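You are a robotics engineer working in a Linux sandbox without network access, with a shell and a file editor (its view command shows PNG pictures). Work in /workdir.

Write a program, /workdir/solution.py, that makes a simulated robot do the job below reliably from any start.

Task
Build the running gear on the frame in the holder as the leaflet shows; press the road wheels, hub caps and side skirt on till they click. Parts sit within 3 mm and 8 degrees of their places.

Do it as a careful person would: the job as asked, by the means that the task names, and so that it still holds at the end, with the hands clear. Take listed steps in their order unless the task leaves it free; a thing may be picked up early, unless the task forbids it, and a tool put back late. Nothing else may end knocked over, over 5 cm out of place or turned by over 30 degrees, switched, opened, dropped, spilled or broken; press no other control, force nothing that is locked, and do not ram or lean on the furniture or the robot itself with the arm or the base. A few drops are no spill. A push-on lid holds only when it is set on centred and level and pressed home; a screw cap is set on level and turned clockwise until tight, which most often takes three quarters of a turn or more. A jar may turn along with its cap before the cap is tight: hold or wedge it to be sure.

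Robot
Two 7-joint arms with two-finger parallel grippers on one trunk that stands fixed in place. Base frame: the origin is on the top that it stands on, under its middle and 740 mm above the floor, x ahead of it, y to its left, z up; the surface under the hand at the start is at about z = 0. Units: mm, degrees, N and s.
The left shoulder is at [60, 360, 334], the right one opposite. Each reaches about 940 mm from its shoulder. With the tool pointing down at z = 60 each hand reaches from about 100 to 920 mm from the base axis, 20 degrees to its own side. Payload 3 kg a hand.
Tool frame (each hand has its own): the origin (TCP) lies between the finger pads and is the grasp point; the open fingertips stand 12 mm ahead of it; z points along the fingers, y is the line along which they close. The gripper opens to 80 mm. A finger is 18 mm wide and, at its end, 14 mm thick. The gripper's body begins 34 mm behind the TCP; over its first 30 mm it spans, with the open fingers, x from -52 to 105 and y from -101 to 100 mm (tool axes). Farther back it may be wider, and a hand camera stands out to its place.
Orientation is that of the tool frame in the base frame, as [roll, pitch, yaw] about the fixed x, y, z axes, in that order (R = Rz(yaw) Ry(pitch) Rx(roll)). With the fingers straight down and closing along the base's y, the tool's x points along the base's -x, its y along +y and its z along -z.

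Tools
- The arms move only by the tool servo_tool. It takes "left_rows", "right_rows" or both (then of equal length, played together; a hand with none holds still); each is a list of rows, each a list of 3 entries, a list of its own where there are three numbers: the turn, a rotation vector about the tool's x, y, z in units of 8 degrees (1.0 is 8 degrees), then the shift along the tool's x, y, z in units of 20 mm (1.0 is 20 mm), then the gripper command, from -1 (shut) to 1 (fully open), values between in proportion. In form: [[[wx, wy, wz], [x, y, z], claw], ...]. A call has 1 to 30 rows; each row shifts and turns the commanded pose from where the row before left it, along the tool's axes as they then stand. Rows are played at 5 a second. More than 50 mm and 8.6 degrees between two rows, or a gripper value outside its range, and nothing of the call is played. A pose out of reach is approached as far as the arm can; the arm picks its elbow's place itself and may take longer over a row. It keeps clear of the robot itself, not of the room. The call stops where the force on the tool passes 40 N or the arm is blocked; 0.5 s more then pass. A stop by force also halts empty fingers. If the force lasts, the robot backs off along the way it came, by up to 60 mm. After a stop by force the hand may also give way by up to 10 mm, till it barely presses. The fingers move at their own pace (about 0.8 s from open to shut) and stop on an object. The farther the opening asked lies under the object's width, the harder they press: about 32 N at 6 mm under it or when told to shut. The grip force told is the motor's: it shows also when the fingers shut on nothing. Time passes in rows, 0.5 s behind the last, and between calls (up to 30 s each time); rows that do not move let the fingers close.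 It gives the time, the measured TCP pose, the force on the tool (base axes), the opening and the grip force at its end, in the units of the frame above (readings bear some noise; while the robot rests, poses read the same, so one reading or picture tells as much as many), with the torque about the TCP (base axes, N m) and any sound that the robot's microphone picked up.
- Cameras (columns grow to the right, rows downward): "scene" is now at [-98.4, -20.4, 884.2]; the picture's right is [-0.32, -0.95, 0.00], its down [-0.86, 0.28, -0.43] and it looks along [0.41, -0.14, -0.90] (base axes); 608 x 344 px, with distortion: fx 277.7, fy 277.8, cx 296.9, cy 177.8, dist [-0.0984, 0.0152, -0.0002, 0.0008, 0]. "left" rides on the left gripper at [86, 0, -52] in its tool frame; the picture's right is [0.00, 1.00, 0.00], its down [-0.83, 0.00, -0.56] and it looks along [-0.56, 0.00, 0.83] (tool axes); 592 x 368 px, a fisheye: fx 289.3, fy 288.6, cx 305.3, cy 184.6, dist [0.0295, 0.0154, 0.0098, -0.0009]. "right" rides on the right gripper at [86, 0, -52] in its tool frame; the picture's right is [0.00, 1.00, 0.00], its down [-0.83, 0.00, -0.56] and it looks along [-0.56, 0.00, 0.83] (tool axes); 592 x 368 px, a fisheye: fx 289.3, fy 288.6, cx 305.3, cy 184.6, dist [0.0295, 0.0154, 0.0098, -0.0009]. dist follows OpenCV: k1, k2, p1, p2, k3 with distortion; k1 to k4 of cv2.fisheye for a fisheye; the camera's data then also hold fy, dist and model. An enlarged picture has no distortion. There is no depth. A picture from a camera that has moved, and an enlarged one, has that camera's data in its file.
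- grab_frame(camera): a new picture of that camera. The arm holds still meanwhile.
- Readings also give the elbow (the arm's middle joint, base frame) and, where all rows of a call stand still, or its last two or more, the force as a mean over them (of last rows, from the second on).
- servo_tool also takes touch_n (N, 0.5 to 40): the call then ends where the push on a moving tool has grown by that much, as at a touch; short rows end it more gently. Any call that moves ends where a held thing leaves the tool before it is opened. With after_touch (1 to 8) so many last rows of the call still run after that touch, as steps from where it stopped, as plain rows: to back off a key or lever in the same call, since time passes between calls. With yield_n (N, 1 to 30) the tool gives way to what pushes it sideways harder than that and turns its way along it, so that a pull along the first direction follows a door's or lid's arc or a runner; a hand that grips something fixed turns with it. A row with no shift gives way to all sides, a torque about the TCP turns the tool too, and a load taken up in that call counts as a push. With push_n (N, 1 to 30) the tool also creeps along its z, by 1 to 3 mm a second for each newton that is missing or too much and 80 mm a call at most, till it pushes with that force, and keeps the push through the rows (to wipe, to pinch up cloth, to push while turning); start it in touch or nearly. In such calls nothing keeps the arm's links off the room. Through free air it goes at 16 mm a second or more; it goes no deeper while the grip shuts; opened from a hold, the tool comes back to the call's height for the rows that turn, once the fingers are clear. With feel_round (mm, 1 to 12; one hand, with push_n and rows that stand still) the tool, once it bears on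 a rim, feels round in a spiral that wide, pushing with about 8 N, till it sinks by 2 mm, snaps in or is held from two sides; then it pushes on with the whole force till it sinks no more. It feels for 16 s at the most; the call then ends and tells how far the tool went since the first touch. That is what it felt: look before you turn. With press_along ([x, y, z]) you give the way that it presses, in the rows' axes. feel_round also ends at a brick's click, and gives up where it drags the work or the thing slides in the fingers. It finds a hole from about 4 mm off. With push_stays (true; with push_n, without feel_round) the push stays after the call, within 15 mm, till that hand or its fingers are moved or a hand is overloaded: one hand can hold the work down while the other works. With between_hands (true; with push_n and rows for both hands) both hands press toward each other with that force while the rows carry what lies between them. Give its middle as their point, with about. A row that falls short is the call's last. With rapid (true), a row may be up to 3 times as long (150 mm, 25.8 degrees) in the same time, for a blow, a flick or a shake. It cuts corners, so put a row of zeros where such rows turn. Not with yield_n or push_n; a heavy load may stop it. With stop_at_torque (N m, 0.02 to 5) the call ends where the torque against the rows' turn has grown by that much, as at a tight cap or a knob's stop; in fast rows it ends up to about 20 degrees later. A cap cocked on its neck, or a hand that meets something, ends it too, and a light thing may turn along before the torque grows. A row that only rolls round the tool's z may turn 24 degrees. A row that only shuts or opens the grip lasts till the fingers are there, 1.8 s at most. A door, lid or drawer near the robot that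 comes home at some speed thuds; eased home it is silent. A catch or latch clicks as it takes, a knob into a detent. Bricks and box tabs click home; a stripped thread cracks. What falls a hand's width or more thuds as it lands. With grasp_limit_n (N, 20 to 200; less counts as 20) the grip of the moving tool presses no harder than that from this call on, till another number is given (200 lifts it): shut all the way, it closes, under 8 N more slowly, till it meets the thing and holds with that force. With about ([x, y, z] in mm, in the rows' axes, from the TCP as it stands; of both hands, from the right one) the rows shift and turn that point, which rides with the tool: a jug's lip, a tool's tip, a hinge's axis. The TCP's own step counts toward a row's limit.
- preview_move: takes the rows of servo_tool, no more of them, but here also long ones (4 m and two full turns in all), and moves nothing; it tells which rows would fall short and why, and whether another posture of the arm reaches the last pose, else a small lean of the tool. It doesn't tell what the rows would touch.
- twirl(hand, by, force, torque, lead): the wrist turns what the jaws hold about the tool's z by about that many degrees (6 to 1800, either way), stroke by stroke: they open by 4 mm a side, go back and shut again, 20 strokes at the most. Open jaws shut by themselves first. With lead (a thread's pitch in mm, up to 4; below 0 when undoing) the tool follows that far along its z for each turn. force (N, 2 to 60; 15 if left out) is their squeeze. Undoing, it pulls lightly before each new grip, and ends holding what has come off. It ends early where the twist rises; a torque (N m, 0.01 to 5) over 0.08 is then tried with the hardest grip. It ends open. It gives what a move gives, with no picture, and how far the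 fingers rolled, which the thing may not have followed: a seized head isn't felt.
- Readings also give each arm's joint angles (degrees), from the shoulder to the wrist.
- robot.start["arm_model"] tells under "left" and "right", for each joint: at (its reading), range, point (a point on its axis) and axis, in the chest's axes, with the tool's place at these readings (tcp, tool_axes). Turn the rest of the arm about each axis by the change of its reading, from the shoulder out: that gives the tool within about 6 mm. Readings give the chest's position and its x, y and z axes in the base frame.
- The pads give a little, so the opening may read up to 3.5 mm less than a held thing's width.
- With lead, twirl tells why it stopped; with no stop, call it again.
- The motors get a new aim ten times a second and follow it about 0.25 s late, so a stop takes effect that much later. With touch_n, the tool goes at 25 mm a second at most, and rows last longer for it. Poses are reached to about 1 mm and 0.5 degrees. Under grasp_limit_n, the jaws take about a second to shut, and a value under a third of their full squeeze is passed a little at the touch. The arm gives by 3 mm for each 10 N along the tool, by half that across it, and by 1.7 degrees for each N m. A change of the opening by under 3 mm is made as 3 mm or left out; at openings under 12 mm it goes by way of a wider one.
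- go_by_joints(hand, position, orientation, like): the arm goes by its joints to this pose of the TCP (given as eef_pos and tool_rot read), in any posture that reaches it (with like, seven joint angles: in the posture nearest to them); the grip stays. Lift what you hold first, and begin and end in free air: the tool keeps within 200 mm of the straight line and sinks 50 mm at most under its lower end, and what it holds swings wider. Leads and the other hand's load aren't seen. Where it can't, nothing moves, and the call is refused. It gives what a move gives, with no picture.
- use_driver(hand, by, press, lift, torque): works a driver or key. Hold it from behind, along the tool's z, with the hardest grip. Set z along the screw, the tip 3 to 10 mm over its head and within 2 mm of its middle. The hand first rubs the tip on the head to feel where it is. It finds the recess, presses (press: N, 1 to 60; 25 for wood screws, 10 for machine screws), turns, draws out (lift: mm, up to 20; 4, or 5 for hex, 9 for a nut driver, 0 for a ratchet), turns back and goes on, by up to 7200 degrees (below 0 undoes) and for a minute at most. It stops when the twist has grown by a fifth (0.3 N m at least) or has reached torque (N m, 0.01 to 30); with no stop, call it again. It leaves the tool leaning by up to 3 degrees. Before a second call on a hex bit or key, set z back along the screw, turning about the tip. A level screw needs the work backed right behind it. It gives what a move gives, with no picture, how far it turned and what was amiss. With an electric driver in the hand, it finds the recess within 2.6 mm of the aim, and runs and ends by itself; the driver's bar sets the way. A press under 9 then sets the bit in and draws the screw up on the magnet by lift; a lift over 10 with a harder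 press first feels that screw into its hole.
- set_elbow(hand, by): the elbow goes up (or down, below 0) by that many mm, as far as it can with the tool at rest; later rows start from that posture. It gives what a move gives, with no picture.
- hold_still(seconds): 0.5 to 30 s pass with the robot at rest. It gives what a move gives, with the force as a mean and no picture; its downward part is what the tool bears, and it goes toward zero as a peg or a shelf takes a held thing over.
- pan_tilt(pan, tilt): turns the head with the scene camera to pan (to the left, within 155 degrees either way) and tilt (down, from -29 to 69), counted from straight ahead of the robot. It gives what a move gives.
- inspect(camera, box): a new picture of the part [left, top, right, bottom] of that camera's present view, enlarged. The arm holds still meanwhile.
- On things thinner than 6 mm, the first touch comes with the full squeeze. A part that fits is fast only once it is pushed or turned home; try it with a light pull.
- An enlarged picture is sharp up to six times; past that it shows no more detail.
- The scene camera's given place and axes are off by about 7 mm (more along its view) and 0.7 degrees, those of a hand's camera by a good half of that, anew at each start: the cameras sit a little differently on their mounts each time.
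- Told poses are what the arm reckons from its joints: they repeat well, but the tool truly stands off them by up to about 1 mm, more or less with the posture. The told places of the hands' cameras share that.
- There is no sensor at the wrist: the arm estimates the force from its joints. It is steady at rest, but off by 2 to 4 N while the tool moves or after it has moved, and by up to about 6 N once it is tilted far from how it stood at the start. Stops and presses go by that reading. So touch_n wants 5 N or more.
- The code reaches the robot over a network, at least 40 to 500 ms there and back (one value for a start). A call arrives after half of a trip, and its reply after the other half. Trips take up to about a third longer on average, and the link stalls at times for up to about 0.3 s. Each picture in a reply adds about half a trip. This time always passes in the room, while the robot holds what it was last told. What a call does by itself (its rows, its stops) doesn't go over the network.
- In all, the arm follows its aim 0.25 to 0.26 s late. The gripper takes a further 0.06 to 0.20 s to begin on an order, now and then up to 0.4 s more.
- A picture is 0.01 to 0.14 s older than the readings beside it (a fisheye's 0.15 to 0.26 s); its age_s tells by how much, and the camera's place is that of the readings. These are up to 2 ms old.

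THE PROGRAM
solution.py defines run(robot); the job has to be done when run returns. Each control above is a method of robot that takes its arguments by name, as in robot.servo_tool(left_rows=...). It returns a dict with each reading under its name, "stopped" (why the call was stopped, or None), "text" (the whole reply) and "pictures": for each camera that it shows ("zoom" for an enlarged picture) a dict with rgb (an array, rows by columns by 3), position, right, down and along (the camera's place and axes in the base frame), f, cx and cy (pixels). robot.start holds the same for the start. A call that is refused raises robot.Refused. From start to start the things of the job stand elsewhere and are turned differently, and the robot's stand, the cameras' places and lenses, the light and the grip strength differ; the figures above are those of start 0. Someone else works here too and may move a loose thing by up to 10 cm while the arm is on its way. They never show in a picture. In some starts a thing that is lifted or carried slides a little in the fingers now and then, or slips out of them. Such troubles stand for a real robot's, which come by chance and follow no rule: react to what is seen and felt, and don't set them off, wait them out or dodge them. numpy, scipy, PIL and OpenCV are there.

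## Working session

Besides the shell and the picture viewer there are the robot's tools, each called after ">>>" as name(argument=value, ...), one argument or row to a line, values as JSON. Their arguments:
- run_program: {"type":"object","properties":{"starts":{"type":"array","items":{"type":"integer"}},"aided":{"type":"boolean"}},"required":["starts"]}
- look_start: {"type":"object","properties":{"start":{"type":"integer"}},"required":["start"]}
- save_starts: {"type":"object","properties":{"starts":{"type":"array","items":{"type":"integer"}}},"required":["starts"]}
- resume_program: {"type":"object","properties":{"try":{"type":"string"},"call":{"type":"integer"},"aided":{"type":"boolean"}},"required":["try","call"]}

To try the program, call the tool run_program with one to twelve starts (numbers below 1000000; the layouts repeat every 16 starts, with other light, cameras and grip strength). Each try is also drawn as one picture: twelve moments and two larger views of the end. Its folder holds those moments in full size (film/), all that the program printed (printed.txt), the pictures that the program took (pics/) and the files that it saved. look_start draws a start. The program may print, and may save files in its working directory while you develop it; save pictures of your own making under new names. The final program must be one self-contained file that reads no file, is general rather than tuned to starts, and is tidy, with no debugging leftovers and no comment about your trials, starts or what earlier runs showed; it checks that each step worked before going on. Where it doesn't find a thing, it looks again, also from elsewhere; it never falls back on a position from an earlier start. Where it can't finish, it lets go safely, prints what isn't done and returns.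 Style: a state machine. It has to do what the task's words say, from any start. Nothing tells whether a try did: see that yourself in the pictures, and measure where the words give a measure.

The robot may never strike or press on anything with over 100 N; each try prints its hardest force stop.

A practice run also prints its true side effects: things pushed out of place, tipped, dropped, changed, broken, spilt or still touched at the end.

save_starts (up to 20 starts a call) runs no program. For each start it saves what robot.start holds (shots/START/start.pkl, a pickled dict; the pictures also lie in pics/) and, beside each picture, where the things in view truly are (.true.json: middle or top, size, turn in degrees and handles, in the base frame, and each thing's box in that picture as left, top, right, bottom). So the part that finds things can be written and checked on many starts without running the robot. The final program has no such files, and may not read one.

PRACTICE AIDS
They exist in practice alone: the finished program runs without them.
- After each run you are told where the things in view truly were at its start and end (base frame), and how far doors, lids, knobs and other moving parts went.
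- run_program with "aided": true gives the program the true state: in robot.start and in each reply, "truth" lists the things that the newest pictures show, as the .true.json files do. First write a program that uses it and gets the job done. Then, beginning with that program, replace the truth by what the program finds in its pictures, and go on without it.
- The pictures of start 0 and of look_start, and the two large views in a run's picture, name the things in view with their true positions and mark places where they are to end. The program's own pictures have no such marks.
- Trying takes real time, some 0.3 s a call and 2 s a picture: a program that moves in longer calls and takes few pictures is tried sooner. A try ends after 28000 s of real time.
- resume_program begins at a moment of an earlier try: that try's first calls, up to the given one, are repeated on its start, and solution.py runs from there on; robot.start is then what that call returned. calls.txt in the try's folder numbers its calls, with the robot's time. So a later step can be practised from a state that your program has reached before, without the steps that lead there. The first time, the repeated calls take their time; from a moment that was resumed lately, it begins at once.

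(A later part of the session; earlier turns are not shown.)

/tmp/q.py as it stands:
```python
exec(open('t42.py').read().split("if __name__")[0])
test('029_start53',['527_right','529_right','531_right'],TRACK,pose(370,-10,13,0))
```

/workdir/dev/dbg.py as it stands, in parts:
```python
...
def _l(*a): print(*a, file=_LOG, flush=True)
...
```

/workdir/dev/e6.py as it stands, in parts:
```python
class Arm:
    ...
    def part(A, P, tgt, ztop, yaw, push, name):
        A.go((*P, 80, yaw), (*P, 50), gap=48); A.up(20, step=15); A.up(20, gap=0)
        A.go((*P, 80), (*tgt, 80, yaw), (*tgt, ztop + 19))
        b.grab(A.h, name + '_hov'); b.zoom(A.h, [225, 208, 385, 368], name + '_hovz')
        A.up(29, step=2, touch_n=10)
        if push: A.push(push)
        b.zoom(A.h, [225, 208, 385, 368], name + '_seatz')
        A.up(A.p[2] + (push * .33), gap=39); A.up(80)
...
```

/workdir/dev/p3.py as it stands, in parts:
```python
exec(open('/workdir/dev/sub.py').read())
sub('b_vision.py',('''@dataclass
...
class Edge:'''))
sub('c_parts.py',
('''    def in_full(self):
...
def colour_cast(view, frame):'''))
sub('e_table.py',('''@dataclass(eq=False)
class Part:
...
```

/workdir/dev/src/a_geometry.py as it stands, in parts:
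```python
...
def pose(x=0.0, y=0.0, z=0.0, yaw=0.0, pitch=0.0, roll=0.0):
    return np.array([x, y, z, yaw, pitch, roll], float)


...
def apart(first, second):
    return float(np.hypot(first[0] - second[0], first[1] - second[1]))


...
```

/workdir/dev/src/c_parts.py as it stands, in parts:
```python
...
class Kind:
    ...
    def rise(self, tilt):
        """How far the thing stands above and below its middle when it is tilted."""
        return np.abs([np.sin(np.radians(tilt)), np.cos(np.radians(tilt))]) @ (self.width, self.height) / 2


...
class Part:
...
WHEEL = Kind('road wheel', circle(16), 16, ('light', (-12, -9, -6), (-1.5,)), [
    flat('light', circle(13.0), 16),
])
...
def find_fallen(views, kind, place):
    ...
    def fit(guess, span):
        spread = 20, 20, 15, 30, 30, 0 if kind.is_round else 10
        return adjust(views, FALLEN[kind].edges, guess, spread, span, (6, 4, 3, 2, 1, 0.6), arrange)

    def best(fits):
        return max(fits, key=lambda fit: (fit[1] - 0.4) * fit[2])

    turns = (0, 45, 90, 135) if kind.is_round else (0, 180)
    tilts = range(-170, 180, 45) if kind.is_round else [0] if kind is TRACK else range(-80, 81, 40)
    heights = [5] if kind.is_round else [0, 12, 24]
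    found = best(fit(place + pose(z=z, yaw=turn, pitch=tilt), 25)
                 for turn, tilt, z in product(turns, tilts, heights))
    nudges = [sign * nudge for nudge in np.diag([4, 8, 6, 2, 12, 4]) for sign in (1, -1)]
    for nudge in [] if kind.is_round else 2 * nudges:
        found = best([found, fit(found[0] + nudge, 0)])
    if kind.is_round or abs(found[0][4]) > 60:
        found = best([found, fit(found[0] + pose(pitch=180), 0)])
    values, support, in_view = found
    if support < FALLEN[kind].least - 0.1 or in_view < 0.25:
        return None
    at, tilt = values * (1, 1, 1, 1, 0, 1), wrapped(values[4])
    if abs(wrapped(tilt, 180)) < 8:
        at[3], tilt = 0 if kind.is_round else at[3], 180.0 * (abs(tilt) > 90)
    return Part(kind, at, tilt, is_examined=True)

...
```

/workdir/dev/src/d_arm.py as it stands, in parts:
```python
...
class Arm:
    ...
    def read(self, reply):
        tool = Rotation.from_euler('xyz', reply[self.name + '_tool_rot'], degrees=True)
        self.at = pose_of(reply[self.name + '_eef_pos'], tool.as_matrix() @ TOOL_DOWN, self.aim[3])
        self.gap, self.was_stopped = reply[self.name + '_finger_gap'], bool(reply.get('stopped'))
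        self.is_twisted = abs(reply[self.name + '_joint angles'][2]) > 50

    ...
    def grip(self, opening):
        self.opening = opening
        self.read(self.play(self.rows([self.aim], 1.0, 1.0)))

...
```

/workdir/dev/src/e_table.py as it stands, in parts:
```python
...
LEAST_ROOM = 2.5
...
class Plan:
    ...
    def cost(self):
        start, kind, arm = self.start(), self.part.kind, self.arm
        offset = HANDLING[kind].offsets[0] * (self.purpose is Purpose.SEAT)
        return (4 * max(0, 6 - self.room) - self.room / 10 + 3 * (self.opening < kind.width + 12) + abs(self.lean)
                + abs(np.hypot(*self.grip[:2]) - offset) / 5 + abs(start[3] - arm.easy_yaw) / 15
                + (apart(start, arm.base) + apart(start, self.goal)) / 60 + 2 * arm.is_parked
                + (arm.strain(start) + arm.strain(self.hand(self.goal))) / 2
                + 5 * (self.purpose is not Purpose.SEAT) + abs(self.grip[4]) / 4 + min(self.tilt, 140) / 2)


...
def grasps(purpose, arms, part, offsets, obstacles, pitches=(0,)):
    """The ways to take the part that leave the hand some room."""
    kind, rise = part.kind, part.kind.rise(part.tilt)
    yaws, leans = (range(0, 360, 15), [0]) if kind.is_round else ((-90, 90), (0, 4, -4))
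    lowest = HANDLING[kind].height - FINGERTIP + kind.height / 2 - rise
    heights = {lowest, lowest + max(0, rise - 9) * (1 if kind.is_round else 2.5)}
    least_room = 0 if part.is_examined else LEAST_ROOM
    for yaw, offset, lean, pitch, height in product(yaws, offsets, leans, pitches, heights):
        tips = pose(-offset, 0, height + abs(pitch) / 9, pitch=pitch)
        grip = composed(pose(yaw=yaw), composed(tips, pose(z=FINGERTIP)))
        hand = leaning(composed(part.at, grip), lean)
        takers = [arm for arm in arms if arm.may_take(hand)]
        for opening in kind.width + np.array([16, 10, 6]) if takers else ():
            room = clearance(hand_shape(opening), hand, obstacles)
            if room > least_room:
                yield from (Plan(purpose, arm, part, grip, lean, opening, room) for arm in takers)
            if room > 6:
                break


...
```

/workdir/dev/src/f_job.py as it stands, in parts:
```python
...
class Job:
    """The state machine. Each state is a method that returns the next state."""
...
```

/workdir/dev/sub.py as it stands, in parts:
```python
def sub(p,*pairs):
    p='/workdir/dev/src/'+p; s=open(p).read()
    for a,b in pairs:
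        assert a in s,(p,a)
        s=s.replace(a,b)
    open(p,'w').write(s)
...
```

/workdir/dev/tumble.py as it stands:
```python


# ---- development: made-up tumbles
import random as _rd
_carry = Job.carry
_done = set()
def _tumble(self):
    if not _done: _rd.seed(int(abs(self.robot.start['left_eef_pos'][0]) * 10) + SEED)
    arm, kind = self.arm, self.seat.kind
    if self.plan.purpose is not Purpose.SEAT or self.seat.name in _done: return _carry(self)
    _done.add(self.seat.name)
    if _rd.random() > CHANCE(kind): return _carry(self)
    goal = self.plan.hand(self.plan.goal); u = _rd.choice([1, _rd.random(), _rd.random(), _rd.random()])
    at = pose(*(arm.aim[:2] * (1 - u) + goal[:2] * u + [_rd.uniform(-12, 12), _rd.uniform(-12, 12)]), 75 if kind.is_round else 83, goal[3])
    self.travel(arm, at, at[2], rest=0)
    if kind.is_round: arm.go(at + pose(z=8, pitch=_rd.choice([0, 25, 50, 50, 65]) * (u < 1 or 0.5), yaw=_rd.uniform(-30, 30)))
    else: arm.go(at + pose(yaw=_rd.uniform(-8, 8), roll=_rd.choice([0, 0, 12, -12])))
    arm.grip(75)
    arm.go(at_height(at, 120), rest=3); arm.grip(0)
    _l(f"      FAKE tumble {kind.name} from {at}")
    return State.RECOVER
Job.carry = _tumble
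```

View /workdir/pics/a.png

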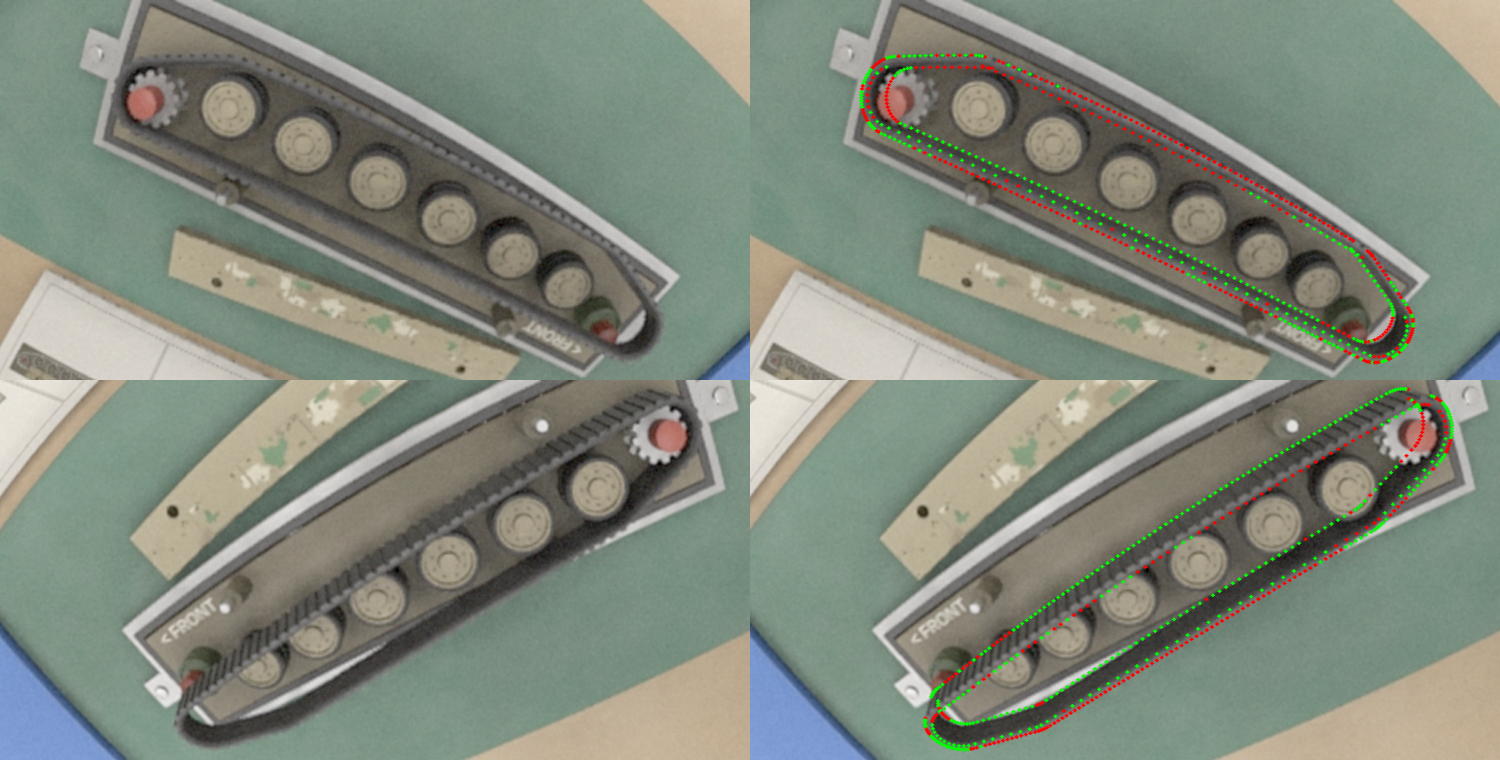

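```bash
cd /workdir/dev; cat > /tmp/p8.py <<'EOF'
exec(open('/workdir/dev/sub.py').read())
sub('c_parts.py',('''    def best(fits):
        return max(fits, key=lambda fit: (fit[1] - 0.4) * fit[2])
''','''    def worth(fit):
        (_, _, z, _, tilt, roll), support, in_view = fit
        lowest = z + kind.height / 2 - kind.rise(tilt) - kind.length / 2 * abs(np.sin(np.radians(roll)))
        return (support - 0.4) * in_view - max(0, place[2] - 3 - lowest) / 200
'''),("    found = best(fit(place + pose(z=z, yaw=turn, pitch=tilt), 25)\n                 for turn, tilt, z in product(turns, tilts, heights))","    found = max((fit(place + pose(z=z, yaw=turn, pitch=tilt), 25)\n                 for turn, tilt, z in product(turns, tilts, heights)), key=worth)"),
("best([found, fit(found[0] + nudge, 0)])","max(found, fit(found[0] + nudge, 0), key=worth)"),
("best([found, fit(found[0] + pose(pitch=180), 0)])","max(found, fit(found[0] + pose(pitch=180), 0), key=worth)"))
sub('e_table.py',('''    heights = {lowest, lowest + max(0, rise - 9) * (1 if kind.is_round else 2.5)}
    least_room = 0 if part.is_examined else LEAST_ROOM
''','''    spare = max(0, rise - 9 if kind.is_round else 2 * rise - 8) * part.is_examined
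    heights, least_room = {lowest, lowest + spare}, 0 if part.is_examined else LEAST_ROOM
'''),("+ min(self.tilt, 140) / 2)","+ min(self.tilt, 140) / 2 + self.grip[2] / 4)"))
EOF
python3 /tmp/p8.py; cat >> tumble.py <<'EOF'
_ff = find_fallen; _EX = []; _JOB = []
_ex = Job.examine
def _examine(self):
    _JOB[:] = [self]; return _ex(self)
Job.examine = _examine
def find_fallen(views, kind, place):
    p = _ff(views, kind, place); job = _JOB[0]
    r = job.robot.grab_frame(camera=next(a.name for a in job.arms if not a.is_parked))
    if 'truth' in r:
        T = r['truth']; T = T.get('things', T) if isinstance(T, dict) else T
        t = min((t for t in T if kind.name.split()[-1] in t['name']), key=lambda t: apart(t['centre'], place), default=None)
        if t: _l(f"      FAKE truth {np.array(t['centre']) - (0, 0, kind.height / 2)} yaw {t['yaw'] + 90} tilt {t['tilt']}")
        a = next(a for a in job.arms if not a.is_parked)
        _EX.append(dict(kind=kind.name, place=place, truth=t, views=[v.picture for v in views], mount=a.mount, cast=a.cast, frame=job.table.frame))
        _pk.dump(_EX, open('exams.pkl', 'wb'))
    return p
EOF
OMP_NUM_THREADS=1 python3 /tmp/q.py; cat > /tmp/cfg.py <<'EOF'

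SEED = 2
CHANCE = lambda kind: 0.1 if kind is WHEEL else 0.25 if kind.is_round else 1
EOF
cd ..; sh dev/mk.sh dev/dbg.py dev/tumble.py /tmp/cfg.py; cd dev;  OMP_NUM_THREADS=1 timeout 500 python3 t15.py | grep -o "NONE [a-z ]*\|\[F[^]]*\]" | tr '\n' ' '
```

```text
[364.69 -11.71  27.4    3.48 -10.71   4.27] 0.6 0.83
[364.69 -11.84  27.61   3.51 -10.55   4.33] 0.6 0.83
[364.68 -11.93  27.58   3.51 -10.57   4.38] 0.59 0.83
[364.69 -11.84  27.64   3.51 -10.54   4.36] 0.59 0.83
[F p20 r8 d[86, 34] NONE rear hub cap  [F p-12 r30 d[15, -34] NONE rear hub cap  NONE rear hub cap  [F p-12 r7 d[31, 55] NONE rear hub cap  [F p-12 r28 d[34, 8] [F p-12 r8 d[32, 50] [F p-12 r16 d[35, 26] [F p-20 r19 d[47, 5] 
```

>>> run_program(
  starts=[48,53,52,54,55,58],
  aided=true,
)

```text
start 48: the program ran to its end; ended at 886 s after 483 calls; force stops 0; side effects: none; picture: runs/030_start48/film.png
truly, at the start (base frame, mm): smooth idler middle [336.0, 248.0, 14.0], turned -92.0 degrees; toothed sprocket middle [428.0, -461.0, 14.0], turned -76.0 degrees; moulded track middle [244.0, -63.0, 11.0], turned 88.0 degrees; big road wheel middle [213.0, 180.0, 14.0], turned -92.0 degrees; big road wheel middle [293.0, 177.0, 14.0], turned -92.0 degrees; big road wheel middle [373.0, 175.0, 14.0], turned -92.0 degrees; big road wheel middle [294.0, -419.0, 14.0], turned -76.0 degrees; big road wheel middle [372.0, -400.0, 14.0], turned -76.0 degrees; big road wheel middle [450.0, -381.0, 14.0], turned -76.0 degrees; hub cap middle [350.0, -480.0, 11.0], turned -76.0 degrees; side skirt middle [487.0, -78.0, 6.0], turned -83.0 degrees; leaflet middle [643.0, -85.0, 133.0], turned -89.0 degrees; track side frame middle [380.0, -110.0, 25.0], turned -90.0 degrees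; blue kitting tray middle [294.0, 213.0, 7.0], turned -92.0 degrees; blue kitting tray middle [381.0, -435.0, 7.0], turned -76.0 degrees
truly, at the end (base frame, mm): smooth idler middle [381.0, 29.0, 23.0], turned -92.0 degrees; toothed sprocket middle [381.0, -249.0, 23.0], turned -80.0 degrees; moulded track middle [324.0, -122.0, 18.0], turned -90.0 degrees; big road wheel middle [369.0, -170.0, 23.0], turned -92.0 degrees; big road wheel middle [369.0, -50.0, 23.0], turned -92.0 degrees; big road wheel middle [369.0, -90.0, 23.0], turned -92.0 degrees; big road wheel middle [369.0, -210.0, 23.0], turned -107.0 degrees; big road wheel middle [369.0, -10.0, 23.0], turned -59.0 degrees; big road wheel middle [369.0, -130.0, 23.0], turned -53.0 degrees; hub cap middle [381.0, -249.0, 37.0], turned 1.0 degrees; side skirt middle [487.0, -78.0, 6.0], turned -83.0 degrees
Not done: track, side skirt

start 53: the program ran to its end; ended at 706 s after 371 calls; force stops 0; side effects: none; picture: runs/030_start53/film.png
truly, at the start (base frame, mm): smooth idler middle [444.0, 389.0, 14.0], turned -92.0 degrees; toothed sprocket middle [364.0, -421.0, 14.0], turned -120.0 degrees; moulded track middle [231.0, -29.0, 11.0], turned -76.0 degrees; big road wheel middle [322.0, 321.0, 14.0], turned -92.0 degrees; big road wheel middle [402.0, 318.0, 14.0], turned -92.0 degrees; big road wheel middle [482.0, 315.0, 14.0], turned -92.0 degrees; big road wheel middle [296.0, -298.0, 14.0], turned -120.0 degrees; big road wheel middle [365.0, -338.0, 14.0], turned -120.0 degrees; big road wheel middle [435.0, -379.0, 14.0], turned -120.0 degrees; hub cap middle [364.0, 392.0, 11.0], turned -92.0 degrees; hub cap middle [295.0, -381.0, 11.0], turned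 -120.0 degrees; side skirt middle [464.0, -3.0, 6.0], turned -84.0 degrees; leaflet middle [644.0, -6.0, 133.0], turned -91.0 degrees; blue kitting tray middle [403.0, 354.0, 7.0], turned -92.0 degrees; track side frame middle [380.0, -10.0, 25.0], turned -90.0 degrees; red tape gun middle [158.0, 704.0, 29.0], turned 10.0 degrees
truly, at the end (base frame, mm): smooth idler middle [444.0, 389.0, 14.0], turned -92.0 degrees; toothed sprocket middle [734.0, -361.0, 14.0], turned 160.0 degrees; moulded track middle [231.0, -29.0, 11.0], turned -76.0 degrees; big road wheel middle [369.0, -110.0, 23.0], turned -109.0 degrees; big road wheel middle [369.0, 10.0, 23.0], turned -92.0 degrees; big road wheel middle [369.0, 50.0, 23.0], turned -92.0 degrees; big road wheel middle [369.0, -70.0, 23.0], turned -120.0 degrees; big road wheel middle [369.0, 90.0, 23.0], turned -117.0 degrees; big road wheel middle [369.0, -30.0, 23.0], turned -120.0 degrees; hub cap middle [295.0, -381.0, 11.0], turned -120.0 degrees; side skirt middle [464.0, -3.0, 6.0], turned -84.0 degrees; blue kitting tray middle [403.0, 354.0, 7.0], turned -92.0 degrees; blue kitting tray middle [347.0, -370.0, 7.0], turned -120.0 degrees
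Not done: sprocket, idler, front hub cap, rear hub cap, track, side skirt

start 52: the program ran to its end; ended at 870 s after 452 calls; force stops 0; side effects: none; picture: runs/030_start52/film.png
truly, at the start (base frame, mm): smooth idler middle [317.0, 344.0, 14.0], turned -70.0 degrees; toothed sprocket middle [482.0, -399.0, 14.0], turned -96.0 degrees; moulded track middle [199.0, -12.0, 10.0], turned 113.0 degrees; big road wheel middle [230.0, 235.0, 14.0], turned -70.0 degrees; big road wheel middle [305.0, 263.0, 14.0], turned -70.0 degrees; big road wheel middle [380.0, 291.0, 14.0], turned -70.0 degrees; big road wheel middle [370.0, -316.0, 14.0], turned -96.0 degrees; big road wheel middle [450.0, -324.0, 14.0], turned -96.0 degrees; big road wheel middle [529.0, -332.0, 14.0], turned -96.0 degrees; hub cap middle [242.0, 316.0, 11.0], turned -70.0 degrees; hub cap middle [402.0, -391.0, 11.0], turned -96.0 degrees; side skirt middle [497.0, 62.0, 6.0], turned -95.0 degrees; leaflet middle [648.0, -10.0, 133.0], turned -90.0 degrees; blue kitting tray middle [292.0, 297.0, 7.0], turned -70.0 degrees; track side frame middle [380.0, -10.0, 25.0], turned -90.0 degrees; red tape gun middle [158.0, 704.0, 29.0], turned 10.0 degrees
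truly, at the end (base frame, mm): smooth idler middle [381.0, 129.0, 23.0], turned -70.0 degrees; toothed sprocket middle [381.0, -148.0, 23.0], turned -46.0 degrees; moulded track middle [318.0, -39.0, 17.0], turned -88.0 degrees; big road wheel middle [369.0, -70.0, 23.0], turned -70.0 degrees; big road wheel middle [369.0, -110.0, 23.0], turned -86.0 degrees; big road wheel middle [369.0, 10.0, 23.0], turned -71.0 degrees; big road wheel middle [369.0, 50.0, 23.0], turned -96.0 degrees; big road wheel middle [369.0, 90.0, 23.0], turned -80.0 degrees; big road wheel middle [369.0, -30.0, 23.0], turned -96.0 degrees; hub cap middle [381.0, -149.0, 37.0], turned -114.0 degrees; hub cap middle [381.0, 129.0, 37.0], turned -98.0 degrees; side skirt middle [497.0, 62.0, 6.0], turned -95.0 degrees; blue kitting tray middle [446.0, -360.0, 7.0], turned -96.0 degrees
Not done: track, side skirt

start 54: the program ran to its end; ended at 1443 s after 705 calls; force stops 0; side effects: none; picture: runs/030_start54/film.png
truly, at the start (base frame, mm): smooth idler middle [454.0, 385.0, 14.0], turned -74.0 degrees; toothed sprocket middle [371.0, -367.0, 14.0], turned -91.0 degrees; moulded track middle [202.0, 4.0, 10.0], turned 90.0 degrees; big road wheel middle [359.0, 283.0, 14.0], turned -74.0 degrees; big road wheel middle [436.0, 305.0, 14.0], turned -74.0 degrees; big road wheel middle [513.0, 326.0, 14.0], turned -74.0 degrees; big road wheel middle [253.0, -293.0, 14.0], turned -91.0 degrees; big road wheel middle [333.0, -294.0, 14.0], turned -91.0 degrees; big road wheel middle [413.0, -296.0, 14.0], turned -91.0 degrees; hub cap middle [377.0, 363.0, 11.0], turned -74.0 degrees; side skirt middle [510.0, -26.0, 6.0], turned -92.0 degrees; leaflet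 middle [648.0, -10.0, 133.0], turned -90.0 degrees; blue kitting tray middle [426.0, 339.0, 7.0], turned -74.0 degrees; track side frame middle [380.0, -10.0, 25.0], turned -90.0 degrees
truly, at the end (base frame, mm): smooth idler middle [381.0, 129.0, 23.0], turned -76.0 degrees; toothed sprocket middle [381.0, -149.0, 23.0], turned -98.0 degrees; moulded track middle [374.0, -11.0, 23.0], turned -90.0 degrees; big road wheel middle [369.0, 10.0, 23.0], turned -74.0 degrees; big road wheel middle [369.0, 50.0, 23.0], turned -74.0 degrees; big road wheel middle [369.0, 90.0, 23.0], turned -58.0 degrees; big road wheel middle [369.0, -110.0, 23.0], turned -77.0 degrees; big road wheel middle [369.0, -70.0, 23.0], turned -91.0 degrees; big road wheel middle [369.0, -30.0, 23.0], turned -91.0 degrees; hub cap middle [381.0, 129.0, 37.0], turned -75.0 degrees; hub cap middle [381.0, -149.0, 37.0], turned -43.0 degrees; side skirt middle [400.0, -10.0, 38.0], turned -90.0 degrees; blue kitting tray middle [426.0, 339.0, 7.0], turned -74.0 degrees
The running gear is complete.

start 55: the program ran to its end; ended at 633 s after 371 calls; force stops 0; side effects: none; picture: runs/030_start55/film.png
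truly, at the start (base frame, mm): smooth idler middle [537.0, 396.0, 14.0], turned -99.0 degrees; toothed sprocket middle [336.0, -332.0, 14.0], turned -98.0 degrees; moulded track middle [238.0, -9.0, 11.0], turned 104.0 degrees; big road wheel middle [408.0, 344.0, 14.0], turned -99.0 degrees; big road wheel middle [487.0, 331.0, 14.0], turned -99.0 degrees; big road wheel middle [566.0, 319.0, 14.0], turned -99.0 degrees; big road wheel middle [226.0, -245.0, 14.0], turned -98.0 degrees; big road wheel middle [305.0, -255.0, 14.0], turned -98.0 degrees; big road wheel middle [385.0, -266.0, 14.0], turned -98.0 degrees; hub cap middle [458.0, 409.0, 11.0], turned -99.0 degrees; side skirt middle [484.0, 39.0, 6.0], turned -83.0 degrees; leaflet middle [639.0, -16.0, 133.0], turned -90.0 degrees; track side frame middle [380.0, 40.0, 25.0], turned -90.0 degrees; blue kitting tray middle [492.0, 367.0, 7.0], turned -99.0 degrees
truly, at the end (base frame, mm): smooth idler middle [381.0, 178.0, 23.0], turned -106.0 degrees; toothed sprocket middle [380.0, -99.0, 23.0], turned -96.0 degrees; moulded track middle [320.0, 28.0, 17.0], turned -91.0 degrees; big road wheel middle [369.0, 59.0, 23.0], turned -100.0 degrees; big road wheel middle [369.0, 99.0, 23.0], turned -99.0 degrees; big road wheel middle [369.0, 139.0, 23.0], turned -84.0 degrees; big road wheel middle [369.0, -61.0, 23.0], turned -98.0 degrees; big road wheel middle [369.0, -21.0, 23.0], turned -98.0 degrees; big road wheel middle [369.0, 19.0, 23.0], turned -98.0 degrees; hub cap middle [381.0, 178.0, 37.0], turned -114.0 degrees; hub cap middle [381.0, -100.0, 37.0], turned -73.0 degrees; side skirt middle [484.0, 39.0, 6.0], turned -83.0 degrees
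Not done: track, side skirt

start 58: the program ran to its end; ended at 729 s after 428 calls; force stops 0; side effects: none; picture: runs/030_start58/film.png
truly, at the start (base frame, mm): smooth idler middle [437.0, 356.0, 14.0], turned -100.0 degrees; toothed sprocket middle [315.0, -369.0, 14.0], turned -93.0 degrees; moulded track middle [120.0, 72.0, 9.0], turned 85.0 degrees; big road wheel middle [306.0, 307.0, 14.0], turned -100.0 degrees; big road wheel middle [385.0, 292.0, 14.0], turned -100.0 degrees; big road wheel middle [463.0, 277.0, 14.0], turned -100.0 degrees; big road wheel middle [199.0, -290.0, 14.0], turned -93.0 degrees; big road wheel middle [279.0, -295.0, 14.0], turned -93.0 degrees; big road wheel middle [359.0, -300.0, 14.0], turned -93.0 degrees; hub cap middle [359.0, 370.0, 11.0], turned -100.0 degrees; side skirt middle [427.0, -96.0, 6.0], turned 104.0 degrees; leaflet middle [597.0, -30.0, 133.0], turned -92.0 degrees; blue kitting tray middle [391.0, 327.0, 7.0], turned -100.0 degrees; track side frame middle [330.0, -10.0, 25.0], turned -90.0 degrees
truly, at the end (base frame, mm): smooth idler middle [331.0, 128.0, 23.0], turned -101.0 degrees; toothed sprocket middle [331.0, -150.0, 23.0], turned -96.0 degrees; moulded track middle [275.0, 17.0, 17.0], turned -90.0 degrees; big road wheel middle [319.0, -70.0, 23.0], turned -103.0 degrees; big road wheel middle [319.0, 50.0, 23.0], turned -102.0 degrees; big road wheel middle [319.0, 90.0, 23.0], turned -87.0 degrees; big road wheel middle [319.0, -110.0, 23.0], turned -80.0 degrees; big road wheel middle [319.0, -30.0, 23.0], turned -94.0 degrees; big road wheel middle [319.0, 10.0, 23.0], turned -93.0 degrees; hub cap middle [331.0, 129.0, 37.0], turned -103.0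 degrees; hub cap middle [331.0, -149.0, 37.0], turned -123.0 degrees; side skirt middle [427.0, -96.0, 6.0], turned 104.0 degrees; blue kitting tray middle [391.0, 327.0, 7.0], turned -100.0 degrees
Not done: track, side skirt
```

```bash
cd /workdir; ls runs | tail -20; wc -l dev/src/*.py; cat dev/fl.sh dev/sm.sh dev/lg.sh
```

```text
027_start38
027_start40
027_start43
027_start45
028_start48
028_start49
028_start50
028_start51
028_start53
028_start57
029_start48
029_start49
029_start51
029_start53
030_start48
030_start52
030_start53
030_start54
030_start55
030_start58
  113 dev/src/a_geometry.py
  250 dev/src/b_vision.py
  264 dev/src/c_parts.py
  158 dev/src/d_arm.py
  408 dev/src/e_table.py
  529 dev/src/f_job.py
 1722 total
#!/bin/sh
# fl.sh RUN: the lines about fallen parts
grep -E "FAKE|hunt ->|examine ->|STAGE|-> (RECOVER|SET_DOWN|SWEEP|SEARCH|TAMP|WITHDRAW|HUNT)|preview|left the tool" /workdir/runs/$1/log.txt | grep -v "recover -> HUNT\|carry -> SET_DOWN\|calibrate" | sed 's/  */ /g; s/\[ /[/g; s/\. / /g; s/\.\]/]/g; s/\.[0-9] / /g; s/ part-seat.*//' | cut -c1-${2:-200}
#!/bin/sh
# sm.sh NNN: one line per try, with the unusual transitions
for r in /workdir/runs/$1_*; do
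 echo "$(basename $r) t=$(tail -1 $r/log.txt | cut -c1-7) $(tail -1 $r/printed.txt | cut -c1-80) | $(grep -E -- '-> (RECOVER|SET_DOWN|TAMP|SWEEP|DRAG|SURVEY)|choose -> SEARCH|insert -> CARRY' $r/log.txt | awk '{printf "%d:%s>%s ", $1,$3,$5}' | cut -c1-400) feel=$(grep -c feel_round $r/log.txt) tw=$(grep -c 'tw 1' $r/log.txt) lim=$(grep -c 'passed its limit' $r/log.txt) prev=$(grep -c preview $r/log.txt)"
done
#!/bin/sh
# lg.sh RUN FROM_TIME [N]: the log from that time on, without the routine lines
awk -v t=$2 '$1+0>=t && $2 ~ /^#/ {p=1} p' /workdir/runs/$1/log.txt | grep -v "touch_n': 7.0.*stop None" | awk '/^ *fit /{n++; if(n>1) next} !/^ *fit /{n=0} 1' | sed 's/  */ /g; s/the force on the tool//; s/the commanded pose.*//; s/stopped in //' | cut -c1-210 | head -${3:-60}
```

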